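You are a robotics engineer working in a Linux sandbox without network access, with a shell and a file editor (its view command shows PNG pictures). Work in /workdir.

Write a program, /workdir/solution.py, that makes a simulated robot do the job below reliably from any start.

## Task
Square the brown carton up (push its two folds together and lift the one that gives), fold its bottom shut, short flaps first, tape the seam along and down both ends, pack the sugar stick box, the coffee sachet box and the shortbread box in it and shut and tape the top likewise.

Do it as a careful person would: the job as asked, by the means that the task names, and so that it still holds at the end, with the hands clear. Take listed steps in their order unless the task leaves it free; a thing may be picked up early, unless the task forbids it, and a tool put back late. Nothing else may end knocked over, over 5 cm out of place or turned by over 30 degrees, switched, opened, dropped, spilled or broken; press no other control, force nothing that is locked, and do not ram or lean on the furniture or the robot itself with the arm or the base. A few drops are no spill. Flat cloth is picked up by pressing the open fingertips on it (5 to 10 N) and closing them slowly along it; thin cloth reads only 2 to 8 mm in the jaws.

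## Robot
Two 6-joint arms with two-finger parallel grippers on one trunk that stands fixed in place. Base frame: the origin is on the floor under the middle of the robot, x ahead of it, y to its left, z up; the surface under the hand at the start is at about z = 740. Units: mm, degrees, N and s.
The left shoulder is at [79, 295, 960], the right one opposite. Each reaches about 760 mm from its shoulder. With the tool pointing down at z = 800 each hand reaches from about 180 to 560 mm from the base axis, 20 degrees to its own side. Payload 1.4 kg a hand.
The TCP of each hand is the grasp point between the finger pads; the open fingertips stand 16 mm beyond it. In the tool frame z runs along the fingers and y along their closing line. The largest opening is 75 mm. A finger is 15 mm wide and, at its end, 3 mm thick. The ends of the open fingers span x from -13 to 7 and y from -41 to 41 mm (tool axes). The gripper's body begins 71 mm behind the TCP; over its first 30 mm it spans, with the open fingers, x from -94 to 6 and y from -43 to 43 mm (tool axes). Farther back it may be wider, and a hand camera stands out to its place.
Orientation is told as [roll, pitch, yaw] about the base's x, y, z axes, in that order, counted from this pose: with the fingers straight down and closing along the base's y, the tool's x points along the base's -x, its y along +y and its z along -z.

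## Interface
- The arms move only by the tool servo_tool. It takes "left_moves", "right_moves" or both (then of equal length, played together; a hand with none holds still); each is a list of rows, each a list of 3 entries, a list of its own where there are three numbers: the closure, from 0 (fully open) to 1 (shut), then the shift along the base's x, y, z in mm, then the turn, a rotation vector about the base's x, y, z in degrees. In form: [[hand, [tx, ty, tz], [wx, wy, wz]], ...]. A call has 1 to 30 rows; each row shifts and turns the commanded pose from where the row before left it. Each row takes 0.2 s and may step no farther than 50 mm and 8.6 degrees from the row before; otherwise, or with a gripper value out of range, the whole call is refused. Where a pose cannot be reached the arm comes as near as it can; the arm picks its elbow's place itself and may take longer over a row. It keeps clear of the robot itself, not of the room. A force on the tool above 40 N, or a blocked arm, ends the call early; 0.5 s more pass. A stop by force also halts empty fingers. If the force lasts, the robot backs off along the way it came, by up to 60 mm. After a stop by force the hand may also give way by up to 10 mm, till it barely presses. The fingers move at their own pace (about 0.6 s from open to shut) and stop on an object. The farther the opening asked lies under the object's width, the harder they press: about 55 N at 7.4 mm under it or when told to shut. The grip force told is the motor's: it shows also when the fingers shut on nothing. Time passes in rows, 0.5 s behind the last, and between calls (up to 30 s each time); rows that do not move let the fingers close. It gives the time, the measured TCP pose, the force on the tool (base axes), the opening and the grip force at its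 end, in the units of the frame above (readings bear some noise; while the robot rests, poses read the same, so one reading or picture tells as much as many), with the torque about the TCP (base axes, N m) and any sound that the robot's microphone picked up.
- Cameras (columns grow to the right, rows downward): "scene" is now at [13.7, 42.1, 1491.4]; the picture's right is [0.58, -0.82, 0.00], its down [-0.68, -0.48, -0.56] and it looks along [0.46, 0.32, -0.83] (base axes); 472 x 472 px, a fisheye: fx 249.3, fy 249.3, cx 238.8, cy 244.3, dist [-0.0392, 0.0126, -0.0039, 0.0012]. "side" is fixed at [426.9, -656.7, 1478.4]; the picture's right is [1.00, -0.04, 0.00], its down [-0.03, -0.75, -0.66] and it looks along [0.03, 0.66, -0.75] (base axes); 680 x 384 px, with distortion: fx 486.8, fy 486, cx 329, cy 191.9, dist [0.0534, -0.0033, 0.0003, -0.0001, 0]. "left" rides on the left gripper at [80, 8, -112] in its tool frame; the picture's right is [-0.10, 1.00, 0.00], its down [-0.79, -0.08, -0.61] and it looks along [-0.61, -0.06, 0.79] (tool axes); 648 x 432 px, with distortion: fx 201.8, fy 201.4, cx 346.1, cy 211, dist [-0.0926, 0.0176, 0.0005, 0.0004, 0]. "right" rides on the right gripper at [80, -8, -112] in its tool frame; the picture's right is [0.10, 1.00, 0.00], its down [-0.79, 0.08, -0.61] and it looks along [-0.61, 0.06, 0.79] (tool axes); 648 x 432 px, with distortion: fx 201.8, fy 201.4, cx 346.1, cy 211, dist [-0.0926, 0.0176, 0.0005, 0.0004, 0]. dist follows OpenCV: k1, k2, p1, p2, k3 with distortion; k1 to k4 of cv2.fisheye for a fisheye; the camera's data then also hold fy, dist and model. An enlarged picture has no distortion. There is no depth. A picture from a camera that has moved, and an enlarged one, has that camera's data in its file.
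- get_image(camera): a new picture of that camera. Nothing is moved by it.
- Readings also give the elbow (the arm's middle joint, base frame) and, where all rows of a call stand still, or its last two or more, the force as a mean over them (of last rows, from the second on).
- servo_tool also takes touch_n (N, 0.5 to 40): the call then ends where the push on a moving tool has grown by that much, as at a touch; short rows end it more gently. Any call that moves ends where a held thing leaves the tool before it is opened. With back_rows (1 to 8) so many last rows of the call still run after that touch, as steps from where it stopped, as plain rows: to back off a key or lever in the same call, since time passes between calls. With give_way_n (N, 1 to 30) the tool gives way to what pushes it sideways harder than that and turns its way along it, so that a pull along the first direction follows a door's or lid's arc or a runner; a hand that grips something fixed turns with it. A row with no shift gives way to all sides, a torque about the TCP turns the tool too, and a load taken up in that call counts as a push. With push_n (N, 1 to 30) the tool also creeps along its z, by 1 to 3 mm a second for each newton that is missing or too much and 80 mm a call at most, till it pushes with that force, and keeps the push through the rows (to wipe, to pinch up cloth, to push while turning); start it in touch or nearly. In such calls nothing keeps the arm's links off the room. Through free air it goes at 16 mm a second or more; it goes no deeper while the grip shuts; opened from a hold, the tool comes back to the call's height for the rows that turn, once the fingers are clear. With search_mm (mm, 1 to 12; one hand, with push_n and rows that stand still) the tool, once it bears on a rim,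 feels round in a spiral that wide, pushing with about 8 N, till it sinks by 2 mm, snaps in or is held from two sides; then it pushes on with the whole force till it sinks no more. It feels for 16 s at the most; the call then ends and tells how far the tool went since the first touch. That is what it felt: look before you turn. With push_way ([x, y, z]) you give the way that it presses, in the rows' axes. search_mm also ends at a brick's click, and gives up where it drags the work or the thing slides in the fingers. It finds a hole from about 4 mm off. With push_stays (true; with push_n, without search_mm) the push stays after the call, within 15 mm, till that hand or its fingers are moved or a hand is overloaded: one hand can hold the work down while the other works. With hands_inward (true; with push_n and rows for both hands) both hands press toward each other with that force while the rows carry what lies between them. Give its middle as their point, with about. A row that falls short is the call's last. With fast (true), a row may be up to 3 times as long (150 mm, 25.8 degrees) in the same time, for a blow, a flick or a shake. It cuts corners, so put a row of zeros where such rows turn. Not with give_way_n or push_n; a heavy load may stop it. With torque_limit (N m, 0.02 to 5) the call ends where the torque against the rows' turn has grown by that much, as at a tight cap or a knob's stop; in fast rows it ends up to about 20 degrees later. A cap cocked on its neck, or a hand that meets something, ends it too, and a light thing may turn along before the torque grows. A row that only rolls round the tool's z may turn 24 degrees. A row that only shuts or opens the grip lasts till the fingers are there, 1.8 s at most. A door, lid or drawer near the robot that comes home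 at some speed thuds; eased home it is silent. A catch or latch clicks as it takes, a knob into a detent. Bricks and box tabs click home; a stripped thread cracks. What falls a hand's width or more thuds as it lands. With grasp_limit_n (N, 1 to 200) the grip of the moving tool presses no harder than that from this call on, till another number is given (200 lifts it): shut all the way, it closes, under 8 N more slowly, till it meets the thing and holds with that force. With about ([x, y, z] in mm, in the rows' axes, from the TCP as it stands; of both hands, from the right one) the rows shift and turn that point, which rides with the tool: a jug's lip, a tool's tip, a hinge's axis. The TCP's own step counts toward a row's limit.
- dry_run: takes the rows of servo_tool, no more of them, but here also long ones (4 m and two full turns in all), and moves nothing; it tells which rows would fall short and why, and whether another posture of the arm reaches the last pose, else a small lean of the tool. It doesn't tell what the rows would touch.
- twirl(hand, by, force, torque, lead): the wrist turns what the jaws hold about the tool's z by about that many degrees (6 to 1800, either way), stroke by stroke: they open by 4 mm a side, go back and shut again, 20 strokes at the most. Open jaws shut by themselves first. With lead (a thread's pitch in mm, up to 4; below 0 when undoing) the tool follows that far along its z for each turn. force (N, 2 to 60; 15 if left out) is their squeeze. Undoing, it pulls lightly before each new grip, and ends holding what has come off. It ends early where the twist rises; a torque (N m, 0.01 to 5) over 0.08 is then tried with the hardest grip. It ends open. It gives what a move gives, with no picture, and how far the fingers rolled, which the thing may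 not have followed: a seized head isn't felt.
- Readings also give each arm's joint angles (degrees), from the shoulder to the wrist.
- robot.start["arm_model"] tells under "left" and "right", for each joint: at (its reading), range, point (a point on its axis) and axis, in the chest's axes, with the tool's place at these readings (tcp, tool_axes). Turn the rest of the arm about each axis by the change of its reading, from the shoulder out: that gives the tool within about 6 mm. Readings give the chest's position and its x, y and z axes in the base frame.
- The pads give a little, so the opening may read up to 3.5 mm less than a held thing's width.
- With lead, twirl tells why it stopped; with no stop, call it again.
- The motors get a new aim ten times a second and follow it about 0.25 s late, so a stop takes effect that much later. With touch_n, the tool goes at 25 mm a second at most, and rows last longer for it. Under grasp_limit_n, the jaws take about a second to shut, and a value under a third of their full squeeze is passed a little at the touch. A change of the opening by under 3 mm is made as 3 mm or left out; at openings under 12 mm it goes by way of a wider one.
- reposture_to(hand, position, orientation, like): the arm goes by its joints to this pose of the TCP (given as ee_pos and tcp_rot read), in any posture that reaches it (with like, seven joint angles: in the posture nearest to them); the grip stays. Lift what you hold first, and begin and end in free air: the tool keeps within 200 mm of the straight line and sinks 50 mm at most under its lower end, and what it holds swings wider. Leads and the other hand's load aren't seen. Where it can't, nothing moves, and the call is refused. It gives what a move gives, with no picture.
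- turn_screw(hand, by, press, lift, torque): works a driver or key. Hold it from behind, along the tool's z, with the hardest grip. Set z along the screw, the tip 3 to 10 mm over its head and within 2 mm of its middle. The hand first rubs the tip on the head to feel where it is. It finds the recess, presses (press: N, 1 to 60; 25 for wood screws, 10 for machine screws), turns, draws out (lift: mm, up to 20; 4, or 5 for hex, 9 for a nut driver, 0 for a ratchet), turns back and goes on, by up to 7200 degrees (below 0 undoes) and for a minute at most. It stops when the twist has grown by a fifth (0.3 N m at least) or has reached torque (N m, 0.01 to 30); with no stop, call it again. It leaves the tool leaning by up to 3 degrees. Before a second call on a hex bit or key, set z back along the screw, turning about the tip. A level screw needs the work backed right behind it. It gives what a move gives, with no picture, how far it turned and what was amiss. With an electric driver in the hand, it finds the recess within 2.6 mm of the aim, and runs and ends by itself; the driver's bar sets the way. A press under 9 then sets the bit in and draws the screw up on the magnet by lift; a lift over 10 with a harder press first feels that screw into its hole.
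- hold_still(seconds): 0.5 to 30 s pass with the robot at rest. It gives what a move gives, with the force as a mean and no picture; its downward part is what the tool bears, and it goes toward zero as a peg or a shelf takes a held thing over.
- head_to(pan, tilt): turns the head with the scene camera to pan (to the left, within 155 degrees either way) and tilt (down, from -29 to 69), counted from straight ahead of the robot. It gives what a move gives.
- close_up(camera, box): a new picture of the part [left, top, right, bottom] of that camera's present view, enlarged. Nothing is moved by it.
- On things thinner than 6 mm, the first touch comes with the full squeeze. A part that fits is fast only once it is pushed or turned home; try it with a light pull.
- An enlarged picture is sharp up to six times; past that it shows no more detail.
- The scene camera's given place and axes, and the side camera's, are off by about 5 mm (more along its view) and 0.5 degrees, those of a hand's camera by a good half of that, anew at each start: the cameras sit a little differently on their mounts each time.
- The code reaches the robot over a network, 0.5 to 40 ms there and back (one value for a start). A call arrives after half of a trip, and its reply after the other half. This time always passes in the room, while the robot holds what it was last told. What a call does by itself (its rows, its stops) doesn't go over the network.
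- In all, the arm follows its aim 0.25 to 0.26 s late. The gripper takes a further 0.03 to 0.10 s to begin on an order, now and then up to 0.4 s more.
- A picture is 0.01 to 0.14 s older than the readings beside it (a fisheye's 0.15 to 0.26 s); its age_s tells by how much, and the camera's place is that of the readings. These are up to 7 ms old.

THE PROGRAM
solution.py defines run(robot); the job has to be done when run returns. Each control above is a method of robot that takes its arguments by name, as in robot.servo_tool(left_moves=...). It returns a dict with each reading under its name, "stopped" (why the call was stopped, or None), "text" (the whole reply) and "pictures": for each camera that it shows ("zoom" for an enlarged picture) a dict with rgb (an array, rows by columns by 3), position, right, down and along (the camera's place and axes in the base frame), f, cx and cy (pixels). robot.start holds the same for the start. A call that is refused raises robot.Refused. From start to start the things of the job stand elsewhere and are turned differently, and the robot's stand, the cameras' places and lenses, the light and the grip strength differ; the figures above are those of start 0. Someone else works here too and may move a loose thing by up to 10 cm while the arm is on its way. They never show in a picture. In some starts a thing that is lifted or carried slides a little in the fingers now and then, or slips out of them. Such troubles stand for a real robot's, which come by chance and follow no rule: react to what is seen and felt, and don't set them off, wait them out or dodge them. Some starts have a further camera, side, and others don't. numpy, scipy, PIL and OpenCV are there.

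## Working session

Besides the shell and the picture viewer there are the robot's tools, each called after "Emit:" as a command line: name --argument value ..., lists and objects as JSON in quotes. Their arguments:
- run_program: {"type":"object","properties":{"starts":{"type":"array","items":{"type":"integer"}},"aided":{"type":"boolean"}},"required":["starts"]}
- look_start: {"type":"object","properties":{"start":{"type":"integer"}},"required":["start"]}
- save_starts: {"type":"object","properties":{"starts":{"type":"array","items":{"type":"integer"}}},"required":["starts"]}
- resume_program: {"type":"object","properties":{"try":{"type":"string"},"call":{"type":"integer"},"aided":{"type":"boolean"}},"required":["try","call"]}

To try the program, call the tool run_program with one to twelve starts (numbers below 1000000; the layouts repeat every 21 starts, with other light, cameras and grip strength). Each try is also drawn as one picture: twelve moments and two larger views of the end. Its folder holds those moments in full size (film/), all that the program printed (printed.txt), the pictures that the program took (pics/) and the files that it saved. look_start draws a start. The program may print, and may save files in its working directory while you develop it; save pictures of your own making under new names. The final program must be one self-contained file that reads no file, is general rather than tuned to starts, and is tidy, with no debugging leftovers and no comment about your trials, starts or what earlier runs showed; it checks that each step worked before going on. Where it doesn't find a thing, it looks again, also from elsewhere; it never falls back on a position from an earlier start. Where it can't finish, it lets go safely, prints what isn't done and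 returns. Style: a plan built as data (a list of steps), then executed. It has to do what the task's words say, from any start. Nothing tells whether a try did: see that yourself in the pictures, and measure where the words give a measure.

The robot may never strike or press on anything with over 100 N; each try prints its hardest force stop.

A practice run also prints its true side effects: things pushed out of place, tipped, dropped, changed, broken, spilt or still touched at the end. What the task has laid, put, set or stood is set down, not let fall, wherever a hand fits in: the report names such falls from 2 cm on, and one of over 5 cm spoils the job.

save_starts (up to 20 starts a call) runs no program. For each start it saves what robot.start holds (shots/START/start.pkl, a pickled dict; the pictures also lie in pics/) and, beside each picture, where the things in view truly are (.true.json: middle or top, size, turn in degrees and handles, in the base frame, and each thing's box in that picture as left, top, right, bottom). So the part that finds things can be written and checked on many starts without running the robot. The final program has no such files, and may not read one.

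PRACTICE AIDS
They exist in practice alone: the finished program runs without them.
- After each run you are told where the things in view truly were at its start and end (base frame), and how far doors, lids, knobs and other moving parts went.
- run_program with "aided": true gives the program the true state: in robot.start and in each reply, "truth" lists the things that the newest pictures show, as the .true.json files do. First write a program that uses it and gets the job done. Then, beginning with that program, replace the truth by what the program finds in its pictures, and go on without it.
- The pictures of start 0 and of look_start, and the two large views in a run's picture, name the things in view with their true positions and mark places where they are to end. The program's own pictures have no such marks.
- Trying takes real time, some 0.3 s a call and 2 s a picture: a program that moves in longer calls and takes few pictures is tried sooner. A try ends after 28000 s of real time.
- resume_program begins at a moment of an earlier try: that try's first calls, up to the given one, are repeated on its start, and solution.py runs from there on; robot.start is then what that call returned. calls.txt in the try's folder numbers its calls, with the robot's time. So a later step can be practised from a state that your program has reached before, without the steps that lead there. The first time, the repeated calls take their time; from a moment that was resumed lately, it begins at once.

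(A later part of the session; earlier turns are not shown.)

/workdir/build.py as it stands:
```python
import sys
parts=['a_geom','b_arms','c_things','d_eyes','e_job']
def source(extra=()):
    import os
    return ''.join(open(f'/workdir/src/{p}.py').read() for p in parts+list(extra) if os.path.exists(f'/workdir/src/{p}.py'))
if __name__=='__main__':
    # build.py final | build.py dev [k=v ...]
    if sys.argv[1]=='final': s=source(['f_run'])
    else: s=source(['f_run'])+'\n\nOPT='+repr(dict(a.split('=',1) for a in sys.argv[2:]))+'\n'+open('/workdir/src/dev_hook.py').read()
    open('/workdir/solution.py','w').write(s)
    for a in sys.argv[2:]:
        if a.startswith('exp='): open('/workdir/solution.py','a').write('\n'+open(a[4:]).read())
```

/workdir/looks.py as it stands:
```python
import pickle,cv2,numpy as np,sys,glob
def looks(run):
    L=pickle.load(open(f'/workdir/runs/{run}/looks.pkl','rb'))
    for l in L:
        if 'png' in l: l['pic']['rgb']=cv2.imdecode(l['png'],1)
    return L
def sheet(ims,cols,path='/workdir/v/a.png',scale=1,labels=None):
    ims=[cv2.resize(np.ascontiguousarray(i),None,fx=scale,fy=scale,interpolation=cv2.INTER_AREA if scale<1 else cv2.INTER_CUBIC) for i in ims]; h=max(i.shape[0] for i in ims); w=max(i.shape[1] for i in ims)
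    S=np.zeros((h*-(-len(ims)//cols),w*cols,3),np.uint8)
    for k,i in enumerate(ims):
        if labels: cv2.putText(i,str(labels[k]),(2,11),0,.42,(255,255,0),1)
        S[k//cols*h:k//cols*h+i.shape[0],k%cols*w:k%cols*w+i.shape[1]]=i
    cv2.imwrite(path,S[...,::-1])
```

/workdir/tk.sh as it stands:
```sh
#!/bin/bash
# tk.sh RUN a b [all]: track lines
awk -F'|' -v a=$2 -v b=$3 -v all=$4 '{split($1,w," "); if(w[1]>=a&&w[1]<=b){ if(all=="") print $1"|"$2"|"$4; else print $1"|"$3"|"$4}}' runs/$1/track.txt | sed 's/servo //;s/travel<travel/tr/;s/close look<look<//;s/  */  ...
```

```bash
cd /workdir; ./tk.sh 133_start19 352 361 all; cat src/d_eyes.py
```

```text
352 leave_flap<stand_up | red[477,-417,769]58 sug[293,102,758]90 cof[494,152,760]-45 sho[437,260,757]-154 | l[419,63,962]34 r[264,-521,984]75
353 tr<park | red[477,-417,769]58 sug[293,102,758]90 cof[494,152,760]-45 sho[437,260,757]-154 | l[262,524,979]75 r[264,-521,984]75
354 carton | red[477,-417,769]58 sug[293,102,758]90 cof[494,152,760]-45 sho[437,260,757]-154 | l[262,524,979]75 r[264,-521,984]75
355 carton | red[477,-417,769]58 sug[293,102,758]90 cof[494,152,760]-45 sho[437,260,757]-154 | l[262,524,979]75 r[264,-521,984]75
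356 shows_inside | red[477,-417,769]58 sug[293,102,758]90 cof[494,152,760]-45 sho[437,260,757]-154 | l[262,524,979]75 r[264,-521,984]75
357 goods | red[477,-417,769]58 sug[293,102,758]90 cof[494,152,760]-45 sho[437,260,757]-154 | l[262,524,979]75 r[264,-521,984]75
358 goods | red[477,-417,769]58 sug[293,102,758]90 cof[494,152,760]-45 sho[437,260,757]-154 | l[262,524,979]75 r[264,-521,984]75
359 tr<approach | red[477,-417,769]58 sug[318,124,758]90 cof[494,152,760]-45 sho[437,260,757]-154 | l[294,112,837]75 r[263,-521,984]75
360 goods | red[477,-417,769]58 sug[320,126,758]90 cof[494,152,760]-45 sho[437,260,757]-154 | l[294,112,837]75 r[263,-521,984]75
361 take_box<put_in<pack | red[477,-417,769]58 sug[332,136,758]90 cof[494,152,760]-45 sho[437,260,757]-154 | l[294,110,793]74 r[263,-521,984]75


# ---------------------------------------------------------------- seeing

# log(red / green) and log(green / blue) of each material, less those of the table's wood
COLOURS = {'wood': (0, 0), 'card': (.08, .09), 'grey': (-.12, -.23), 'blue': (-.5, -.62), 'green': (-.55, .13),
           'red': (.65, -.13), 'orange': (.27, .52)}
GOODS_COLOURS = dict(zip(GOODS, ('blue', 'red', 'green')))
WHOLE_TABLE = on_table(530, -70, 0, (620, 1250, 10))
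GOODS_SIDE = on_table(520, 150, 0, (660, 900, 60))
SHELF_EDGES = (-77.5, 163.5), 432.0, 857.0


def climb(score, start, steps, rounds=200):
    """The parameters near a start at which a score is highest, and that score."""
    simplex = np.asarray(start, float) + np.r_[np.zeros((1, len(steps))), np.diag(steps)]
    best = minimize(lambda p: -score(p), start, method='Nelder-Mead',
                    options=dict(initial_simplex=simplex, xatol=.25, fatol=np.inf, maxfev=rounds))
    return best.x, -best.fun


@dataclass
class Room:
    front: float
    left: float
    fixtures: list


class View:
    """An enlarged picture of the head camera, and the material that each of its pixels shows."""

    def __init__(self, picture, mount, wood=None, balls=()):
        self.given = picture['position'], np.c_[picture['right'], picture['down'], picture['along']]
        self.middle, self.focal = np.array([picture['cx'], picture['cy']]), picture['f']
        red, green, blue = cv2.split(np.log(cv2.GaussianBlur(picture['rgb'].astype(np.float32), (0, 0), 1.1) + 3))
        self.light, self.tone = green, np.dstack([red - green, green - blue])
        self.wood, self.balls = wood, balls
        self.remount(mount)

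    def remount(self, mount):
        """Allow for the camera's shift and turn on its mount."""
        position, axes = self.given
        self.position, self.axes = position + axes @ mount[:3], axes @ turned(mount[3:])

    def take_wood(self, mask):
        """Take the table's colour, which all other colours are told against."""
        self.wood = np.r_[np.median(self.tone[mask], 0), np.median(self.light[mask])]
        return self.wood

    def pixels(self, points):
        local = (points - self.position) @ self.axes
        return self.middle + self.focal * local[..., :2] / local[..., 2:]

    def ahead(self, solids):
        """What lies of some solids before the camera."""
        parts = [solid[(solid - self.position) @ self.axes[:, 2] > 40] for solid in solids]
        return [part for part in parts if len(part)]

    def at_height(self, pixels, z):
        rays = np.insert((pixels - self.middle) / self.focal, 2, 1, -1) @ self.axes.T
        return self.position + rays * (z - self.position[2]) / rays[..., 2:]

    def sample(self, image, points):
        return cv2.remap(image.astype(np.float32), self.pixels(points).astype(np.float32), None, cv2.INTER_LINEAR)

    def cover(self, solids):
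        """The pixels that convex solids, each given by its corners, take up."""
        mask = np.zeros(self.light.shape, np.uint8)
        for solid in solids:
            cv2.fillConvexPoly(mask, cv2.convexHull((self.pixels(solid) * 16).astype(np.int32)), 1, shift=4)
        return mask

    @cached_property
    def material(self):
        return np.argmin([((self.tone - self.wood[:2] - colour) ** 2).sum(2) for colour in COLOURS.values()], 0)

    def shows(self, *materials):
        return np.isin(self.material, [list(COLOURS).index(name) for name in materials])

    def dark(self):
        return self.shows('grey', 'wood') & (self.light < self.wood[2] - .55)

    def paper(self):
        """The pixels that show white paper and the drawings on it."""
        white = self.shows('grey') & (self.light > self.wood[2] - .1) & ~self.hidden
        return cv2.morphologyEx(np.uint8(white), cv2.MORPH_CLOSE, np.ones((int(self.focal / 14) | 1,) * 2)) > 0

    @cached_property
    def hidden(self):
        """The pixels that show the robot's arms."""
        near = np.zeros(self.light.shape, np.uint8)
        for ball in self.balls:
            depth = (ball[:3] - self.position) @ self.axes[:, 2]
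            if depth > 40:
                cv2.circle(near, self.pixels(ball[:3]).astype(int), int(1.25 * (ball[3] + 12) * self.focal / depth), 1, -1)
        return cv2.dilate(near & (self.shows('grey') | self.dark()), np.ones((5, 5))) > 0

    def cardness(self):
        """From -1 on wood to 1 on card, which is a little redder for its yellowness."""
        redness = np.clip((self.tone - self.wood[:2]) @ [1, -.45] / .019 - 1, -1, 1)
        redness = np.where(self.light < self.wood[2] - .6, np.maximum(redness, 0), redness)
        return np.select([self.hidden, self.shows('grey'), self.shows('wood', 'card') & ~self.paper()], [0, -1, redness], 0)

    def colouring(self, *materials):
        """1 on these materials and the print on them, 0 on grey and on the arms, and -1 elsewhere."""
        colour = np.array(COLOURS[materials[0]])
        faint = self.shows('wood', 'card', 'orange') & ((self.tone - self.wood[:2]) @ colour > .3 * colour @ colour)
        mask = cv2.morphologyEx(np.uint8(self.shows(*materials) | faint), cv2.MORPH_CLOSE, np.ones((7, 7)))
        return np.select([mask > 0, self.shows('grey') | self.hidden], [1.0, 0], -1)

    def total(self, evidence, solids):
        mask = self.cover(solids)
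        return cv2.mean(evidence, mask)[0] * cv2.countNonZero(mask)

    def patches(self, mask, z, most=3):
        """The middles and headings, at a height, of the largest patches of a mask that lie over the table."""
        mask = cv2.morphologyEx(mask.astype(np.uint8), cv2.MORPH_CLOSE, np.ones((3, 3)))
        outlines = cv2.findContours(cv2.morphologyEx(mask, cv2.MORPH_OPEN, np.ones((5, 5))), cv2.RETR_EXTERNAL, cv2.CHAIN_APPROX_NONE)[0]
        found = []
        for outline in sorted(outlines, key=cv2.contourArea, reverse=True):
            middle, sides, angle = cv2.minAreaRect(self.at_height(outline[:, 0], z)[:, :2].astype(np.float32))
            if WHOLE_TABLE.distance(np.array([*middle, TABLE])) < 60:
                found.append([*middle, angle + 90 * (sides[0] < sides[1])])
        return found[:most]

    def fit(self, evidence, outline, starts, steps, guess=None):
        """The parameters at which an outline covers the most evidence, and that evidence; None if it is too little.

        A guess stands as long as the picture shows nothing against it."""
        stake = 0 if guess is None else .006 * self.cover(outline(guess)).sum()

        def score(parameters):
            stray = 0 if guess is None else min(np.linalg.norm(np.subtract(parameters, guess) / steps), 6)
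            return self.total(evidence, outline(parameters)) - stake * stray

        tries = [climb(score, start, 2 * np.array(steps), 20 * len(steps)) for start in starts + [guess] if start is not None]
        if not tries:
            return None, 0
        best, total = climb(score, max(tries, key=lambda found: found[1])[0], steps)
        area = self.cover(outline(best)).sum()
        if total > .15 * area:
            return best, total
        if guess is not None and self.total(1.0 * self.hidden, outline(guess)) > .5 * area and score(guess) > -.05 * area:
            return guess, 0
        return None, 0

    def hand_error(self, hand, things, guess, reach):
        """A better guess at the error of the hand with this camera, and its covariance.

        It is told from the evidence within some reach of the things' outlines."""
        position, axes = self.given

        def seen_with(error):
            self.position, self.axes = hand.p + error[:3] + turned(error[3:]) @ (position - hand.p), turned(error[3:]) @ axes
            return self

        certainty, pull = np.diag(np.repeat([30.0, 8], 3) ** -2), np.zeros(6)
        for evidence, solids in things:
            corners, mask = np.concatenate(solids), seen_with(guess).cover(solids)
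            rim = np.nonzero(cv2.morphologyEx(mask, cv2.MORPH_GRADIENT, np.ones((3, 3))))
            mask = np.float32(mask) * 2 - 1
            soft, sure, wrong = (cv2.blur(image, (2 * reach + 1,) * 2) for image in (mask, abs(evidence), evidence - abs(evidence) * mask))
            pixels, rise = np.c_[rim[::-1]], np.c_[tuple(cv2.Scharr(soft, -1, *way)[rim] for way in ((1, 0), (0, 1)))] * sure[rim][:, None] / 32
            points = self.at_height(pixels, corners[:, 2].mean())
            slopes = np.array([((seen_with(guess + step).pixels(points) - pixels) * rise).sum(1) for step in np.eye(6)]) * reach / 50
            # a thing's own place is only known so well
            sway = np.r_[np.eye(3, 6), np.c_[np.cross(np.eye(3), hand.p - corners.mean(0)), np.degrees(np.eye(3))] / corners.std(0).max()]
            trusted = np.linalg.solve(np.eye(6) + slopes @ slopes.T @ sway.T @ sway * 2, slopes)
            certainty, pull = certainty + trusted @ slopes.T, pull + trusted @ wrong[rim] * reach / 50
        return guess - np.linalg.solve(certainty, pull), np.linalg.inv(certainty)


class Eyes:
    """Finds things by laying their outlines over the head camera's pictures."""

    def __init__(self, body):
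        self.body, self.mount = body, np.zeros(6)
        self.wide = self.wood = None

    def face(self, pan):
        self.body.call('head_to', pan=pan, tilt=52)
        self.wide = self.body.call('get_image', camera='scene')['pictures']['scene']

    def look(self, points):
        """An enlarged picture that takes in some points."""
        wide = self.wide
        local = (points - wide['position']) @ np.c_[wide['right'], wide['down'], wide['along']]
        flat = local[:, :2] / local[:, 2:]
        corners = (flat.min(0) + flat.max(0)) / 2 + np.array([[-1], [1]]) * max(np.ptp(flat, axis=0).max() / 2, .17)
        off = np.linalg.norm(corners, axis=1, keepdims=True)
        box = np.clip([wide['cx'], wide['cy']] + wide['f'] * corners * np.arctan(off) / off, 0, len(wide['rgb']) - 1)
        picture = self.body.call('close_up', camera='scene', box=box.astype(int).ravel().tolist())['pictures']['zoom']
        return View(picture, self.mount, self.wood, self.body.balls())

    def learn_wood(self):
        patch = on_table(500, 200, 0, (260, 460, 1)).points()
        view = self.look(patch)
        self.wood = view.take_wood(view.cover([patch]) > 0)

    def calibrate(self):
        """Find how the camera sits on its mount from the edges of the robot's own shelf."""
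        (rear, front), half, top = SHELF_EDGES
        sightings = []
        for side in (-1, 1):
            view = self.look(np.array([[x, y * side, top] for x in (rear - 30, front + 30) for y in (80, half + 30)]))
            lengthwise, crosswise = np.outer(np.arange(90, half - 25, 6), side * Y), np.outer(np.arange(rear + 20, front - 15, 3), X)
            for outward, reach, places in ((X, front, lengthwise), (-X, -rear, lengthwise), (side * Y, half, crosswise)):
                lines = places[:, None] + top * Z + (reach + np.arange(-34, 34, .5))[:, None] * outward
                rise = cv2.GaussianBlur(np.gradient(view.sample(view.light + 2 * view.tone[..., 1], lines), axis=1), (5, 3), 0)
                rise = cv2.GaussianBlur(rise, (0, 1), 3)
                peaks = (rise > .022) & (rise == cv2.dilate(rise, np.ones((1, 9))))
                rows, at = np.arange(len(lines)), peaks.argmax(1)
                plain = at > 10
                sightings.append((view, outward, reach, view.pixels(lines[rows, at][plain])))

        def misfit(mount):
            errors = list(mount / [4, 4, 8, .4, .4, .4])
            for view, outward, reach, pixels in sightings:
                view.remount(mount)
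                errors += [np.median(half) / 1.5 for half in np.array_split(view.at_height(pixels, top) @ outward - reach, 2) if len(half) > 5]
            return errors

        self.mount = least_squares(misfit, np.zeros(6), loss='soft_l1', f_scale=2).x

    def hand_view(self, arm):
        """What a hand's camera sees, free of distortion."""
        picture = self.body.call('get_image', camera=arm.side)['pictures'][arm.side]
        lens = np.array([[picture['f'], 0, picture['cx']], [0, picture['fy'], picture['cy']], [0, 0, 1]])
        maps = cv2.initUndistortRectifyMap(lens, np.array(picture['dist']), None, np.array([[300, 0, 420], [0, 300, 300], [0, 0, 1.0]]),
                                           (840, 600), cv2.CV_32F)
        return View(dict(picture, rgb=cv2.remap(picture['rgb'], *maps, cv2.INTER_CUBIC), f=300, cx=420, cy=300), np.zeros(6))

    @staticmethod
    def calibrate_hand(arm, views, hands, carton, goods, gun):
        """Find an arm's errors from where its camera saw the things lie; gives how well their outlines then fit."""
        spots = on_table(480, 0, 0, (260, 800, 0)).points(16)
        spots = spots[np.min([box.distance(spots) for box in [gun, *goods.values(), *carton.panels()]], 0) > 30, None]
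        wood = np.median(np.concatenate([np.dstack([view.tone, view.light])[view.cover(view.ahead(spots)) > 0] for view in views]), 0)
        fingers = cv2.dilate(np.uint8(np.percentile([view.light for view in views], 75, 0) < wood[2] - .45), np.ones((7, 7))) > 0
        sights, postures = [], [arm.inverse(hand) for hand in hands]
        for view in views:
            view.wood, view.hidden = wood, fingers
            things = [(view.cardness(), [panel.points(5) for panel in carton.panels()]),
                      (view.colouring('red', 'orange'), gun_outline(gun.centre, gun.axes)),
                      *[(view.colouring(GOODS_COLOURS[name]), [box.points()]) for name, box in goods.items()]]
            sights.append([(np.float32(evidence * ~fingers), view.ahead(solids)) for evidence, solids in things if view.ahead(solids)])
        for reach in np.repeat([32, 16, 8, 4], 4):
            arm.learn(postures, *zip(*[view.hand_error(hand, things, arm.error(q), reach)
                                       for view, hand, things, q in zip(views, hands, sights, postures)]))
        return np.divide(*np.sum([[view.total(evidence, solids), view.total(abs(evidence), solids)]
                                  for view, things in zip(views, sights) for evidence, solids in things], 0))

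    def room(self):
        """The table's front and left edges, and the leaflet that stands on it."""
        view = self.look(on_table(560, 50, 0, (760, 1200, 10)).points())

        def extent(start, way, along):
            grid = start + np.arange(0, 300, 4)[:, None, None] * way + along[None]
            wooden = view.shows('wood', 'card') & (view.light > self.wood[2] - .3)
            return start + 4 * way * np.argmax(np.r_[view.sample(wooden, grid).mean(1) < .3, True])

        front = extent(np.array([420, 0, TABLE]), -X, np.outer(np.arange(-400, 400, 10), Y))[0]
        left = extent(np.array([front, 330, TABLE]), Y, np.outer(np.arange(40, 300, 5), X))[1]
        xs, ys = np.arange(560, 900, 10), np.arange(-550, 400, 10)
        white = view.sample(view.paper(), np.stack(np.broadcast_arrays(xs[:, None], ys[None], TABLE), -1)) > .5
        hits = np.argwhere(cv2.morphologyEx(white.astype(np.uint8), cv2.MORPH_OPEN, np.ones((1, 25))))
        if not len(hits):
            return Room(front, left, [])
        hits = hits[hits[:, 0] < hits[0, 0] + 12]
        near, low, high = xs[hits[0, 0]], ys[hits[:, 1].min()], ys[hits[:, 1].max()]
        return Room(front, left, [on_table(near + 70, (low + high) / 2, 0, (150, high - low + 20, 210))])

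    def carton(self, guess, anywhere):
        """The carton, which is flat if there is no guess. An open one may have been tipped over or stood up."""
        view = self.look((WHOLE_TABLE if anywhere else on_table(guess.x, guess.y, 0, (480, 480, 180))).points())
        evidence, tape, found = view.cardness(), 1.0 * view.shows('orange'), []
        kinds = [guess, *guess.tumbled()] if guess else [Carton(0, 0, -90, 90, 2)]
        for kind in kinds:
            in_sight = not kind.tip or not view.total(1.0 * view.hidden, [panel.points() for panel in kind.panels()])
            names = ['x', 'y', 'yaw'] + ['corner'] * (kind.corner > 30 and not kind.floored and not kind.flaps['front'] and in_sight)

            def posed(parameters):
                return replace(kind, **dict(zip(names, map(float, parameters))))

            patches = view.patches(evidence > 0, kind.centre[2], 1)
            if kind.corner < 30:
                starts = [[x, y, wrapped(yaw + 90, 180) - 90] for x, y, yaw in patches]
            else:
                starts = [[x, y, kind.yaw + turn, 90][:len(names)] for x, y, _ in patches for turn in (0, -35, 35)]
            best, total = view.fit(evidence, lambda p: [panel.points() for panel in posed(p).panels()], starts,
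                                   (6, 6, 3, 4)[:len(names)], [getattr(kind, name) for name in names] if kind is guess else None)
            if best is not None:
                found.append((total + 10 * view.total(tape, posed(best).tape()), posed(best)))
        return max(found, key=lambda option: option[0])[1] if found else None

    def bare_seam(self, carton):
        """How much of the seam, along the top and down the left end, shows no tape."""
        view = self.look(on_table(carton.x, carton.y, carton.yaw, (LENGTH + 40, WIDTH + 40, 2 * (carton.centre[2] - TABLE) + 50)).points())
        spots = [(u, 0) for u in range(-110, 111, 10)] + [(-LENGTH / 2 - BOARD, -down) for down in range(10, 51, 10)]

        def redness(offsets):
            return np.median(view.sample(view.tone[..., 0], np.array([[carton.on_top(u, n, t) for n in offsets] for u, t in spots])), 1)

        print('   tint', (100 * (redness(range(-10, 11, 2)) - redness((-60, -55, -50, 50, 55, 60)))).round())
        return 10 * int((redness(range(-10, 11, 2)) < redness((-60, -55, -50, 50, 55, 60)) + .06).sum())

    def shows_inside(self, carton, name):
        """Whether a box is to be seen through the open top of the carton."""
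        mouth = Box(carton.at(t=LONG_HINGE + FLAP), carton.axes, np.array([LENGTH, WIDTH, 0]) * .9).points()
        view = self.look(np.r_[mouth, mouth - 100 * Z])
        area = view.cover([on_table(carton.x, carton.y, carton.yaw, (*GOODS[name][:2], 0)).points()]).sum()
        print('   inside', name, round(view.total(1.0 * view.shows(GOODS_COLOURS[name]), [mouth]) / area, 2))
        return view.total(1.0 * view.shows(GOODS_COLOURS[name]), [mouth]) > .15 * area

    def goods(self, guesses, carton, anywhere):
        """The named boxes, lying on the table, if all of them are found. The carton may hide them."""
        view = self.look(GOODS_SIDE.points() if anywhere else
                         np.concatenate([on_table(*box.centre[:2], 0, (340, 340, 40)).points() for box in guesses.values()]))
        view.hidden |= view.cover([panel.points() for panel in carton.panels()]) > 0
        goods, side = {}, view.cover([GOODS_SIDE.points()])
        for name, guess in guesses.items():
            evidence, size = view.colouring(GOODS_COLOURS[name]) * side, GOODS[name]
            best, _ = view.fit(evidence, lambda p: [on_table(*p, size).points()], view.patches(evidence > 0, TABLE + size[2] / 2),
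                               (3, 3, 4), guess and place_of(guess))
            if best is None:
                return None
            goods[name] = on_table(*best, size)
        return goods

    def gun(self, guess, anywhere):
        """The gun, lying on the table."""
        view = self.look((WHOLE_TABLE if anywhere else on_table(*guess.centre[:2], 0, (440, 440, 50))).points())
        evidence = view.colouring('red', 'orange')

        def outline(parameters):
            gun = on_table(*parameters, GUN_SIZE)
            return gun_outline(gun.centre, gun.axes)

        starts = [[*(np.array([x, y, 0]) - rot(Z, yaw) @ GUN_ROLL)[:2], yaw]
                  for x, y, _ in view.patches(view.shows('orange'), TABLE + GUN_SIZE[2] / 2) for yaw in range(-180, 180, 20)]
        starts.sort(key=lambda start: -view.total(evidence, outline(start)))
        best, _ = view.fit(evidence, outline, starts[:3], (4, 4, 4), guess and place_of(guess))
        return None if best is None else on_table(*best, GUN_SIZE)

    def roller(self, hand, point, axes, height):
        """The place of the held gun's roller, known to be at a height, and the gun's axes."""
        view = self.look(np.array([point - 80 * Z, hand.p + 50 * Z]))
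        stroke = np.zeros((201, 201), np.uint8)
        half = np.subtract(*view.pixels(np.array([point, point + 40 * Z]))).astype(int)
        cv2.line(stroke, 100 - half, 100 + half, 1)
        # closing along the gun bridges the gleam on the tape
        framed = np.pad(view.colouring('red', 'orange'), 100, constant_values=-1)
        evidence = cv2.morphologyEx(framed, cv2.MORPH_CLOSE, stroke)[100:-100, 100:-100]

        def posed(p):
            return np.array([p[0], p[1], height]), turned(p[2:]) @ axes

        def outline(p):
            place, turned_axes = posed(p)
            return gun_outline(place - turned_axes @ GUN_ROLLER, turned_axes)

        def score(p):
            place, turned_axes = posed(p)
            stray = (place + turned_axes @ (GUN_GRIP - GUN_ROLLER) - hand.p) @ turned_axes / [10, 4, 8]
            return view.total(evidence, outline(p)) - 40 * (stray @ stray + ((p[2:] / [5, 5, 2]) ** 2).sum())

        best = np.r_[point[:2], 0, 0, 0]
        for step in (8, 4, 2):
            best, total = climb(score, best, step * np.array([1, 1, .4, .4, .4]), 300)
        return posed(best) if total > .25 * view.cover(outline(best)).sum() else None
```

```bash
cd /workdir; cat v/e1.py; cat v/st.py; cat src/dev_hook.py; ls runs/133_start19; ls runs/133_start19/pics | wc -l
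```

```text
"""replay recorded looks through the real Eyes:  e1.py RUN n1 n2 ... (numbers or kinds)"""
import sys; sys.path.insert(0,'/workdir')
from vis import *
Body.measured,Body.opening=REAL
class Rec(RealEyes):
    def look(s,points):
        l=s.l=s.queue.pop(0); s.body.reading=l['reading']
        for a,x in zip(s.body.arms,l['load']): a.load=x
        s.v=View(l['pic'],s.mount,s.wood,s.body.balls()); s.views.append(s.v); return s.v
def evid(e): return np.dstack([np.clip(128+127*e,0,255)]*3).astype(np.uint8)
def replay(runs,show=(),ev=False,recal=False):
    L=withtruth(sum([looks(r) for r in runs],[])); b=Body(Fake()); e=Rec(b); e.views=[]; ims=[]; lab=[]; done=False
    for i,l in enumerate(L):
        k=l['kind']; e.queue=L[i:]; t0=time.time(); out=''; S=None; g=l['g']; E=None; b.reading=l['reading']
        if not recal or e.wood is None or k=='learn_wood': e.mount,e.wood=l['mount'],l['wood']
        if k=='learn_wood': e.learn_wood(); continue
        if k=='calibrate' and recal and not done: e.calibrate(); done=True; print('mount',e.mount[:3],e.mount[3:].round(2).tolist()); continue
        if not (k in show or l['n'] in show): continue
        if k=='room': r=e.room(); out=f'{r.front} {r.left} {[(f.centre,f.size) for f in r.fixtures]}'; S=[f.points() for f in r.fixtures]
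        elif k=='carton':
            c=e.carton(g,l['anywhere']); t=l['c']; S=[p.points() for p in c.panels()] if c else []; E=e.v.cardness()
            out=cstr(c)+' true '+cstr(t)
        elif k=='goods':
            G=e.goods(g,l['anywhere']) or {}; S=[x.points() for x in G.values()]; E=e.v.colouring('red','green','blue')
            out=' '.join(f"{n[:3]} {np.r_[x.centre[:2]-l['T'][n]['centre'][:2],wrapped(heading(x.axes[:,0])-l['T'][n]['yaw'],180)]}" for n,x in G.items())
        elif k=='gun':
            x=e.gun(g,l['anywhere']); t=l['truth'].get('red tape gun'); S=gun_outline(x.centre,x.axes) if x else []; E=e.v.colouring('orange','red')
            out='none' if x is None else f"{x.centre} "+(f"err {np.r_[x.centre[:2]-t['centre'][:2],wrapped(heading(x.axes[:,0])-t['yaw'])]}" if t else '')
        elif k=='roller':
            D.T=l['T']; P,G=true_gun(g[1]); r=e.roller(b.measured(b.right),*g); out=f'read-true {g[0]-P} '+('none' if r is None else f'err {r[0]-P} {turn_between(G,r[1])}')
            S=gun_outline(r[0]-r[1]@GUN_ROLLER,r[1]) if r else []; E=e.v.colouring('orange','red')
        else: e.look(0); S=[]
        print(l['n'],k,out.replace('  ',' '),f'{time.time()-t0:.1f}s')
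        ims.append(draw(l['pic']['rgb'],e.v,S)); lab.append(l['n'])
        if ev and E is not None: ims.append(evid(E)); lab.append('')
    return ims,lab
if __name__=='__main__':
    I=[];B=[]
    for r in sys.argv[1].split(','):
        r,_,n=r.partition(':'); print('==',r); ims,lab=replay(r.split('+'),[int(x) if x.isdigit() else x for x in sys.argv[2:]+n.split(':')],'ev' in sys.argv,'cal' in sys.argv); I+=ims; B+=lab
    if I: sheet(I,min(len(I),4 if len(I)<9 else 6),scale=.8 if len(I)<9 else .6,labels=B)
"""load a job at a saved state"""
import sys,pickle; sys.path.insert(0,'/workdir')
from dry2 import *
def unplain(x):
    if isinstance(x,dict): return {k:unplain(v) for k,v in x.items()}
    if isinstance(x,list): return [unplain(v) for v in x]
    if isinstance(x,tuple) and len(x)==3 and isinstance(x[0],str) and x[0]=='__': return getattr(M,x[1])(**unplain(x[2]))
    if isinstance(x,tuple): return tuple(unplain(v) for v in x)
    return x
def load(run,n):
    st=unplain(pickle.load(open(f'/workdir/runs/{run}/states.pkl','rb'))[n]); job,r=newjob(1); job.__dict__.update(st['job'])
    for a,x in zip(job.body.arms,st['arms']): a.__dict__.update(x)
    return job
# ======== development only
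import sys,pickle,warnings,types,traceback
warnings.simplefilter('ignore'); np.set_printoptions(precision=1,suppress=True,linewidth=200)
sys.path.insert(0,'/workdir')
from lib0 import project as _project
EDGE=dict(enumerate([(250,735),(260,520),(200,600),(245,530),(295,440),(330,530),(240,600),(210,620),(340,470),(205,500),(265,550),(225,520),(300,520),(205,600),(340,540),(270,500),(270,500),(200,520),(230,600),(215,600),(270,460)]))
import builtins
LOG=open('log.txt','w'); TRACK=open('track.txt','w')
def print(*a,**k): builtins.print(*a,file=LOG,flush=True)
D=types.SimpleNamespace(n=0,T={},job=None,looks=[],states={},start=None,fails=[])
def note(reply):
    for t in reply.get('truth',[]): D.T[t['name'].replace('brown carton ','')]=dict(t,n=D.n)
def true_carton(guess=None):
    T=D.T; g=lambda k:np.array(T[k]['centre'],float)
    if not all(k in T for k in ('back wall','brown carton','back top flap','back bottom flap')): return None
    C=(g('back wall')+g('brown carton'))/2
    d=g('back wall')-g('brown carton'); t=np.array(T['back wall']['axis'],float); corner=180-T['back wall']['now']
    if 'back top flap' in T and 'back bottom flap' in T: t=unit(np.array(T['back top flap']['pivot'])-T['back bottom flap']['pivot'])
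    a=np.array(T['back top flap']['axis'],float) if 'back top flap' in T else a
    a=unit(a)*np.sign(a@toward(-65)); yaw=heading(a); floored=guess.floored if guess else False
    end='top' if floored else 'bottom'; t=unit(g('back '+end+' flap') if 0 else np.array(T['back '+end+' flap']['pivot'])-g('back wall'))
    tip=np.degrees(np.arctan2(-t@np.cross(Z,a),t[2])); n=np.cross(t,a)
    if (g('back wall')-g('brown carton'))@n<0: d=-d
    if abs(corner-90)>1.5 and (d@a>0)!=(corner<90): corner=180-corner
    flaps={}
    for k in SIDES:
        f=T.get(f'{k} {end} flap')
        if f and (k=='front' or k+' wall' in T):
            v=g(k+' wall' if k!='front' else 'brown carton')-C
            if k in('left','right'): side='right' if v@a>0 else 'left'
            else: side='back' if v@n>0 else 'front'
            flaps[side]=f['now']
    c=Carton(C[0],C[1],yaw,tip,corner,floored,dict(dict.fromkeys(SIDES,0.),**flaps)); c.z=C[2]; c.roll=np.degrees(np.arcsin(a[2])); return c
def cstr(c):
    if c is None: return '?'
    return f"({c.x:.0f},{c.y:.0f}) yaw {c.yaw:.0f}"+(f" tip {c.tip:.0f}" if abs(c.tip)>1.5 else '')+(f" roll {c.roll:.0f}" if abs(getattr(c,'roll',0))>1.5 else '')+(f" dz {c.z-c.centre[2]:.0f}" if abs(getattr(c,'z',c.centre[2])-c.centre[2])>3 else '')+(f" al {c.corner:.0f}" if abs(c.corner-90)>2.5 else '')+' '+' '.join(f'{k[0]}{v:.0f}' for k,v in c.flaps.items() if abs(v)>1.5)
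def true_box(name,size):
    t=D.T[name]; return on_table(*t['centre'][:2],t['yaw'],size)
def record(kind,pic,guess):
    b=D.job.body; D.looks.append(dict(kind=kind,n=D.n,pic={k:v for k,v in pic.items() if k!='rgb'},png=cv2.imencode('.png',pic['rgb'])[1],truth={k:v for k,v in D.T.items() if v['n']==D.n},guess=plain(guess),reading={k:v for k,v in b.reading.items() if k not in('pictures','truth','text')},load=[a.load for a in b.arms],step=D.step))
def plain(x):
    if isinstance(x,dict): return {k:plain(v) for k,v in x.items()}
    if isinstance(x,list): return [plain(v) for v in x]
    if isinstance(x,tuple): return tuple(plain(v) for v in x)
    if hasattr(x,'__dataclass_fields__'): return ('__',type(x).__name__,{k:plain(getattr(x,k)) for k in x.__dataclass_fields__})
    return x
def unplain(x):
    if isinstance(x,dict): return {k:unplain(v) for k,v in x.items()}
    if isinstance(x,list): return [unplain(v) for v in x]
    if isinstance(x,tuple) and len(x)==3 and isinstance(x[0],str) and x[0]=='__': return globals()[x[1]](**unplain(x[2]))
    if isinstance(x,tuple): return tuple(unplain(v) for v in x)
    return x
#EYES
_ch=Eyes.calibrate_hand
def ch(arm,views,hands,*things):
    pickle.dump(plain(dict(side=arm.side,pics=D.hp[-len(views):],hands=hands,things=list(things),T=dict(D.T))),open(f'cal_{arm.side}.pkl','wb')); return _ch(arm,views,hands,*things)
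Eyes.calibrate_hand=staticmethod(ch); _hv=Eyes.hand_view; D.hp=[]
def hv(s,arm):
    v=_hv(s,arm); p=D.last['pictures'][arm.side]; D.hp.append(dict(pic={k:x for k,x in p.items() if k!='rgb'},png=cv2.imencode('.png',p['rgb'])[1])); return v
Eyes.hand_view=hv
def fresh(k): return D.T.get(k,{}).get('n',-9)>=D.n-1
_look=Eyes.look
def look(s,points):
    v=_look(s,points); f=sys._getframe(1); kind=f.f_code.co_name; L=f.f_locals
    record(kind,D.last['pictures']['zoom'],[L.get(k) for k in ('point','axes','height')] if kind=='roller' else L.get('guess',L.get('guesses',L.get('carton')))); D.looks[-1].update(mount=s.mount,wood=s.wood,anywhere=L.get('anywhere')); return v
Eyes.look=look
def spy(name,report):
    f=getattr(Eyes,name)
    def g(s,*a):
        r=f(s,*a); D.looks[-1]['result']=plain(r)
        try: t='NOT SEEN' if r is None and name!='calibrate' else report(s,r,*a)
        except Exception as e: t=f'? {e!r}'
        if t: print('   see',D.n,name,t)
        return r
    setattr(Eyes,name,g)
def rep_carton(s,c,g,any):
    t=true_carton(g); moved=g and (np.hypot(c.x-g.x,c.y-g.y)>40 or c.tip!=g.tip)
    if t is None or not fresh('back wall'): return f'moved {cstr(g)} -> {cstr(c)}' if moved else ''
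    e=np.array([c.x-t.x,c.y-t.y,c.yaw-t.yaw,c.corner-t.corner])
    if moved or (abs(e)>[6,6,3,8]).any() or abs(c.tip-t.tip)>20: return f'{"moved "+cstr(g)+" -> " if moved else ""}{cstr(c)} TRUE {cstr(t)}'
def berr(b,k,per): return np.r_[b.centre[:2]-D.T[k]['centre'][:2],wrapped(heading(b.axes[:,0])-D.T[k]['yaw'],per)]
def rep_goods(s,G,g,c,any):
    return ' '.join(f'{k[:3]} {berr(b,k,180)}' for k,b in G.items() if fresh(k) and abs(berr(b,k,180)).max()>6)+' '.join(f' {k[:3]} moved {(b.centre-g[k].centre)[:2]}' for k,b in G.items() if g[k] and np.linalg.norm(b.centre-g[k].centre)>25)
def rep_gun(s,b,g,any):
    k='red tape gun'; return (f'err {berr(b,k,360)}' if fresh(k) and abs(berr(b,k,360)).max()>6 else '')+(f' moved {(b.centre-g.centre)[:2]}' if g and np.linalg.norm(b.centre-g.centre)>30 else '')
def rep_roller(s,r,hand,point,axes,h):
    A=D.job.carton.axes; out=f'seen-read {(r[0]-point)@A} turn {turn_between(axes,r[1])@A}'
    if fresh('red tape gun'): P,G=true_gun(axes); out+=f' err {(r[0]-P)@A}'
    return out
spy('carton',rep_carton); spy('goods',rep_goods); spy('gun',rep_gun); spy('roller',rep_roller); spy('calibrate',lambda s,r:f'{s.mount[:3]} {s.mount[3:].round(2).tolist()}')
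spy('room',lambda s,r:f'{r.front} {r.left} {[(f.centre[:2],f.size[1]) for f in r.fixtures]}')
def true_gun(axes):
    t=D.T['red tape gun']; c=np.array(t['centre'],float); d=unit(c-np.array(t['handles'][0]))
    from scipy.optimize import least_squares
    def res(w):
        G=turned(w)@axes; v=G[:,1] if abs(G[2,1])<abs(G[2,0]) else G[:,0]
        return np.r_[(G@unit([94,18,0])-d)*57,np.degrees(np.arccos(G[2,2]))-t['tilt'],w*[.05,.05,.5]]
    G=turned(least_squares(res,np.zeros(3)).x)@axes; return c+G@GUN_ROLLER,G
def roller_str(job):
    b=job.body; m=b.measured(b.right); spot,hold=job.gun_in_hand; c=true_carton(job.carton); out=f" rol{((m.p+m.R@spot-c.on_top())@c.axes).round()}"
    if 'look' in OPT:
        job.eyes.look(m.p+m.R@spot+lattice(2)*250); P,G=true_gun(m.R@hold.T); out+=f" true{((P-c.on_top())@c.axes).round()} turn{(turn_between(m.R@hold.T,G)@c.axes).round()}"
    if OPT.get('look')=='2' and (m.p+m.R@spot-c.on_top())@c.a>30:
        if not hasattr(D,'side'): D.side=b.call('get_image',camera='side')['pictures']['side']
        u,v=_project(D.side,c.on_top(110))[0]; b.call('close_up',camera='side',box=[int(u-57),int(v-40),int(u+57),int(v+40)])
    return out
_call=Body.call
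def call(s,name,**k):
    D.n+=1; r=D.last=_call(s,name,**k); note(r)
    f=sys._getframe(1); names=[]
    while f:
        if f.f_code.co_name not in('go','move','play','run','run1','f','call','g','<module>') and f.f_code.co_filename==call.__code__.co_filename: names.append(f.f_code.co_name)
        f=f.f_back
    try: c=cstr(true_carton(D.job.carton))+('' if fresh('back wall') else '?')
    except Exception: c='?'
    builtins.print(D.n,name[:5],'<'.join(names[:3]),'|',c,'|',*[f"{k[:3]}{np.array(D.T[k]['centre']).round().astype(int).tolist()}{D.T[k]['yaw']:.0f}{'' if fresh(k) else '?'}".replace(' ','') for k in ['red tape gun',*GOODS] if k in D.T],'|',*[f"{a.side[0]}{s.measured(a).p.round().astype(int).tolist()}{s.opening(a):.0f}".replace(' ','') for a in s.arms],*[l for l in r['text'].split('\n') if 'heard' in l or 'reach' in l],file=TRACK,flush=True)
    return r
Body.call=call
_play=Body.play
def play(s,*a):
    r=_play(s,*a)
    if r[0]: print('  stop',D.n,r[0][:110])
    return r
Body.play=play
_move=Body.move
def move(s,paths,**k):
    f=sys._getframe(1); names=[]
    while f:
        if f.f_code.co_name not in('go','move','travel','run','<module>') and f.f_code.co_filename==move.__code__.co_filename: names.append(f'{f.f_code.co_name}:{f.f_lineno}')
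        f=f.f_back
    s.sounds0=len(s.sounds)
    try: _move(s,paths,**k)
    except Trouble as e: print('  !!',D.n,names[:2],str(e)[:60]); raise
    if any(n.split(':')[0] in OPT.get('v','').split(',') for n in names) and 'park' not in str(names):
        print('  ',D.n,names[0].split(':')[0][:9],cstr(true_carton(D.job.carton)),*[f'e{a.side[0]}{(s.measured(a).p-a.pose.p).round()}' for a in paths],s.sounds[s.sounds0:].replace('heard:',''),roller_str(D.job) if 'tape_seam' in str(names) and s.right in paths else '',tip_str(D.job,list(paths)[0]) if 'push_flap' in names[0] else '')
Body.move=move
def tip_str(job,arm):
    c=true_carton(job.carton); side='front' if 'long' in D.step else 'back' if 'hold' in D.step else arm.side; f=c.flap(side); m=job.body.measured(arm); P=m.p+m.R@TIP-f.hinge; an=c.flaps[side]
    return f"tip r{P@f.along(an):.0f} h{P@f.outward(an):.0f} n{P@c.n:.0f}"
def post_mortem(job):
    b=job.body; P=job.carton.centre if job.carton else [450,-100,800]
    for cam,h in (('scene',90),('side',150)):
        try:
            u,v=_project(b.call('get_image',camera=cam)['pictures'][cam],P)[0]; b.call('close_up',camera=cam,box=[int(max(u-h,0)),int(max(v-h*.8,0)),int(u+h),int(min(v+h*.8,384))])
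        except Exception as e: print('no',cam)
real_run=run
def run(robot):
    try: run1(robot)
    finally:
        try: robot.close_up(camera='scene',box=[226,440,246,460])
        except Exception: pass
        pickle.dump(D.looks,open('looks.pkl','wb')); LOG.close(); L=open('log.txt').read().split('\n')
        builtins.print(len(D.fails),'troubles |',*[l[:50] for l in L if l][-1:],'| stops',sum(l.startswith('  stop') for l in L))
def run1(robot):
    note(robot.start); job=D.job=Job(robot); first=0; D.n=0; D.step=''
    if 'resume' in OPT:
        import glob,re
        tr,n=[(d.split('/')[-2],n) for d in glob.glob(f'/workdir/runs/{OPT["resume"]}*/calls.txt') for n,t in re.findall(r'^(\d+) ([\d.]+) s',open(d).read(),re.M) if abs(float(t)-robot.start['time_s'])<.16 and int(n) in pickle.load(open(d.replace('calls.txt','states.pkl'),'rb'))][0]; print('resumed',tr,n)
        S=pickle.load(open(f'/workdir/runs/{tr}/states.pkl','rb')); D.states={k:v for k,v in S.items() if k<=int(n)}; st=unplain(S[int(n)]); D.n=int(n); first=st['next']; D.T=dict(st['T'],**D.T)
        job.__dict__.update(st['job']); job.eyes.__dict__.update(st['eyes'])
        for a,x in zip(job.body.arms,st['arms']): a.__dict__.update(x)
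    class Stop(Exception): pass
    count=[0]
    def wrap(st,i):
        act=st.action
        def f(job):
            D.step=name=st.name
            if i>=int(OPT.get('upto',99)) or count[0]>=int(OPT.get('steps',999)): raise Stop
            count[0]+=1
            try: act(job)
            except Trouble as trouble:
                print(f'FAILED {name}: {trouble} |',D.n,cstr(true_carton(job.carton))); D.fails.append(name); post_mortem(job)
                if OPT.get('retry')=='0': raise Stop
                raise
            c=true_carton(job.carton); extra=''
            if name.startswith('pack') and c: t=D.T[name[9:]]; extra=f"{(np.array(t['centre'])-c.centre)@c.axes} yaw {wrapped(t['yaw']-c.yaw,180):.0f} tilt {t['tilt']}"
            print(f'{i} #{D.n} t={job.body.reading["time_s"]:.0f} {name}:',cstr(c),extra,job.body.sounds.replace('heard:','').replace(', ',' ').replace('rip','r').replace(' r','r') if 'tape_seam' not in OPT.get('v','') else ''); job.body.sounds=''
            D.states[D.n]=plain(dict(next=i+1,T=dict(D.T),job={k:v for k,v in job.__dict__.items() if k not in('body','left','right','go','move','eyes')},eyes={k:v for k,v in job.eyes.__dict__.items() if k!='body'},arms=[dict(a.__dict__) for a in job.body.arms]))
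            pickle.dump(D.states,open('states.pkl','wb'))
        st.action=f
    for i,st in enumerate(PLAN): wrap(st,i)
    for i,st in {id(l):(i-1,l) for i,st in enumerate(PLAN) for l in st.lead_up if l not in PLAN}.values(): wrap(st,i)
    del PLAN[:first]; globals()['Job']=type('J',(),{'__new__':lambda c,r:job})
    try: real_run(robot)
    except Stop: pass
    except Exception: traceback.print_exc(file=LOG)
    if 'steps' in OPT: post_mortem(job)
cal_left.pkl
cal_right.pkl
calls.txt
film
film.png
log.txt
looks.pkl
pics
printed.txt
solution.py
states.pkl
track.txt
334
```

```bash
cd /workdir; cat dry2.py | head -80; cat vis.py | head -60
```

```text
"""offline run of the plan with a fake robot and perfect eyes"""
import sys,json,glob,types,warnings; sys.path.insert(0,'/workdir'); warnings.simplefilter('ignore')
import build,numpy as np
from scipy.spatial import cKDTree
import geo
M=types.ModuleType('sol'); sys.modules['sol']=M; exec(compile(build.source(),'sol','exec'),M.__dict__); globals().update({k:v for k,v in M.__dict__.items() if not k.startswith('__')})
np.set_printoptions(precision=1,suppress=True,linewidth=200)
EDGE=dict(enumerate([(250,735),(260,520),(200,600),(245,530),(295,440),(330,530),(240,600),(210,620),(340,470),(205,500),(265,550),(225,520),(300,520),(205,600),(340,540),(270,500),(270,500),(200,520),(230,600),(215,600),(270,460)]))
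def truth(s):
    T={}
    for f in glob.glob(f'/workdir/shots/{s}/pics/*.true.json'):
        for t in json.load(open(f))['things']: T[t['name']]=t
    return T
def flat_truth(T):
    if 'brown carton left wall' in T and 'brown carton right wall' in T:
        l,r=[np.array(T['brown carton '+k+' wall']['centre']) for k in ('left','right')]; c=(l+r)/2
        return Carton(c[0],c[1],heading(r-l),90.,2.)
    for side,u in (('front',-85),('left',-120),('right',120),('back',85)):
        for end,t in (('bottom',-92),('top',92)):
            k=f'brown carton {side} {end} flap'
            if k in T:
                yaw=wrapped(heading(T[k]['axis'])+90,180)-90; c=np.array(T[k]['centre'])-u*toward(yaw)-t*toward(yaw+90); return Carton(c[0],c[1],yaw,90.,2.)
class FakeEyes:
    S=1
    def __init__(s,body): s.T=truth(s.S)
    def room(s): return types.SimpleNamespace(front=EDGE[s.S][0],left=EDGE[s.S][1],fixtures=[])
    def carton(s,g,any):
        if g: return g
        return flat_truth(s.T)
    def goods(s,g,c,any): return {k:g[k] or on_table(*s.T[k]['centre'][:2],s.T[k]['yaw'],GOODS[k]) for k in g}
    def gun(s,g,any): return g or on_table(602,-500,18,GUN_SIZE)
    def bare_seam(s,c): return 0
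    def shows_inside(s,c,n): return n not in JOB[0].goods
    def roller(s,h,p,a,c): return p,a
    def __getattr__(s,n): return lambda *a,**k: True
RealEyes=M.Eyes; M.Eyes=FakeEyes
def gap(L,R):
    A=geo.hand('left',L.p,L.R,75*(1-L.grip)); B=geo.hand('right',R.p,R.R,75*(1-R.grip)); fat=lambda k:16 if k in('wrist','fore') else 0
    if np.linalg.norm(L.p-R.p)>520: return (99,)
    return min((round(cKDTree(P).query(Q)[0].min()-fat(k)-fat(m)),k,m) for k,P in A.items() for m,Q in B.items())
class Fake:
    class Refused(Exception): pass
    def __init__(s):
        s.t=0; s.start={'text':'','stopped':None,'pictures':{}}
        for h,p in (('left',[330,220,1000]),('right',[270,-60,960])): s.start.update({h+'_joint angles':[0]*7,h+'_ee_pos':p,h+'_tcp_rot':[0,0,0],h+'_grip_width':75})
    def servo_tool(s,**k):
        s.t+=.5+.2*max(len(k.get(h+'_moves',[])) for h in ('left','right')); return dict(s.start,text='heard: rip, snap')
    def hold_still(s,seconds): s.t+=seconds; return s.start
    def reposture_to(s,**k): return s.start
import os
LOG=[]; CHECK=True; FING='FING' in os.environ
_move=Body.move
def line():
    f=sys._getframe(2); out=[]
    while f:
        if f.f_code.co_filename=='sol' and f.f_code.co_name not in('go','move','travel'): out.append(f'{f.f_code.co_name}:{f.f_lineno}')
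        f=f.f_back
    return '<'.join(out[:2])
def move(s,paths,**k):
    job=JOB[0]; where=line(); cur={a:a.pose for a in s.arms}; aim={a:a.aim for a in s.arms}; worst={'m':(99,),'gap':(99,),'body':(99,),'err':(0,),'gun':(99,),'handle':(99,)}; hit={}
    for i in range(max(map(len,paths.values()))):
        for a,p in paths.items():
            q=p[min(i,len(p)-1)]; m=a.margin(q); worst['m']=min(worst['m'],(round(m),a.side,i,'q%d'%np.argmin(np.minimum(a.joints(q)-JOINT_LOW,JOINT_HIGH-a.joints(q)))))
            pass
            prev=aim[a]; cur[a]=q; aim[a]=a.command(q); worst['err']=max(worst['err'],(round(np.linalg.norm(aim[a].p-q.p)),a.side))
            mid=Pose((prev.p+aim[a].p)/2,turned(turn_between(prev.R,aim[a].R)/2)@prev.R)
            worst['m']=min(worst['m'],(round(a.margin(aim[a])),a.side,i,'cmd'),(round(a.margin(mid)),a.side,i,'mid'))
            worst['body']=min(worst['body'],(round(min(geo.body(a.side,x.p,x.R) for x in (q,aim[a]))),a.side))
            if CHECK and job.carton and not (s.opening(a)<6 and q.grip==1 and s.holding.get(a)):
                Hn=geo.hand(a.side,q.p,q.R,75*(1-q.grip))
                for j,b in enumerate(job.carton.panels()):
                    for nm,P in Hn.items():
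                        d=b.distance(P).min()
                        if nm[0]=='f' and nm!='fore':
                            if FING and d<2: key=f'{a.side[0]}F/{SIDES[j//3][0]}{"Wud"[j%3]}'; hit[key]=min(hit.get(key,99),round(d))
                        elif d<5: key=f'{a.side[0]}{nm}/{SIDES[j//3][0]}{"Wud"[j%3]}'; hit[key]=min(hit.get(key,99),round(d))
        if CHECK:
            worst['gap']=min(worst['gap'],gap(aim[s.left],aim[s.right]))
            if len(s.right.load):
                G=s.right.load; P=cur[s.right].p+G[:,:3]@cur[s.right].R.T; L=cur[s.left]
import sys; sys.path.insert(0,'/workdir')
from dry2 import *
from looks import *
import time
H=open('/workdir/src/dev_hook.py').read()
D=types.SimpleNamespace(T={})
exec(H[H.index('def true_carton'):H.index('def record')]+H[H.index('def unplain'):H.index('#EYES')]+H[H.index('def true_gun'):H.index('def roller_str')])
def withtruth(L,T=None):
    D.T=dict(T or {})
    for l in L:
        D.T.update(l['truth']); l['g']=unplain(l['guess']); g=l['g'] if isinstance(l['g'],Carton) else None
        if g is None and l['kind']!='carton': g=next((unplain(k['guess']) for k in L if k['kind']=='carton' and k['n']>=l['n']-1 and k['guess']),None)
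        l['c']=true_carton(g) if l['truth'] else None; l['T']=dict(D.T)
    return L
def woodof(l):
    v=View(l['pic'],np.zeros(6)); m=v.cover([on_table(550,100,0,(380,700,1)).points()])>0
    return np.r_[np.median(v.tone[m],0),np.median(v.light[m])]
def draw(im,v,solids,col=(0,255,255)):
    im=np.ascontiguousarray(im.copy())
    for s in solids: cv2.polylines(im,[cv2.convexHull((v.pixels(s)*16).astype(np.int32))],True,col,1,cv2.LINE_AA,4)
    return im
GC=dict(zip(GOODS,('blue','red','green')))
def truecam(L):
    """camera mount that makes true things fit"""
    wood=woodof([l for l in L if l['kind']=='goods'][0]); terms=[]
    for l in L:
        if not l['truth']: continue
        v=View(l['pic'],np.zeros(6),wood)
        if l['kind']=='goods' and len(terms)<6:
            for k in GOODS:
                t=l['T'][k]; terms.append((l['pic'],(v.shows(GC[k])*2.-1)*~v.shows('grey'),[on_table(*t['centre'][:2],t['yaw'],GOODS[k]).points()]))
        if l['kind']=='carton' and l['reading']['left_ee_pos'][1]>480 and l['reading']['right_ee_pos'][1]<-480 and l['c']:
            terms.append((l['pic'],v.cardness(),[b.points() for b in l['c'].panels()]))
    vs=[View(p,np.zeros(6),wood) for p,_,_ in terms]; base=[(v.position,v.axes) for v in vs]
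    def score(m):
        t=0
        for v,(p,A),(_,e,s) in zip(vs,base,terms): v.position=p+m[:3]; v.axes=turned(m[3:]/10)@A; t+=v.total(e,s)/np.sqrt(len(s))
        return t-(m**2).sum()*.5
    m=np.zeros(6)
    for k in range(3): m,_=climb(score,m,np.full(6,5.-k),400)
    return np.r_[m[:3],m[3:]/10],wood
```

```bash
cd /workdir; sed -i "s/G=e.goods(g,l\['anywhere'\]) or {}/G=e.goods(g,lastc,l['anywhere']) or {}/; s/k=l\['kind'\]; e.queue/k=l['kind']; lastc=unplain(l['result']) if k=='carton' and l.get('result') else locals().get('lastc'); e.queue/" v/e1.py; python3 v/e1.py 133_start19:358:360 ev; grep -n "def sheet" -A12 looks.py
```

```text
== 133_start19
358 goods sug [-0.8 -1.2 0.3] cof [-1.6 -2.8 -0.8] sho [-1.2 -1.4 0.4] 0.2s
360 goods sug [-27.8 -25.2  0.3] cof [-1.6 -2.8 -0.8] sho [-1.2 -1.4 0.4] 0.2s
7:def sheet(ims,cols,path='/workdir/v/a.png',scale=1,labels=None):
8-    ims=[cv2.resize(np.ascontiguousarray(i),None,fx=scale,fy=scale,interpolation=cv2.INTER_AREA if scale<1 else cv2.INTER_CUBIC) for i in ims]; h=max(i.shape[0] for i in ims); w=max(i.shape[1] for i in ims)
9-    S=np.zeros((h*-(-len(ims)//cols),w*cols,3),np.uint8)
10-    for k,i in enumerate(ims):
11-        if labels: cv2.putText(i,str(labels[k]),(2,11),0,.42,(255,255,0),1)
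12-        S[k//cols*h:k//cols*h+i.shape[0],k%cols*w:k%cols*w+i.shape[1]]=i
13-    cv2.imwrite(path,S[...,::-1])
```

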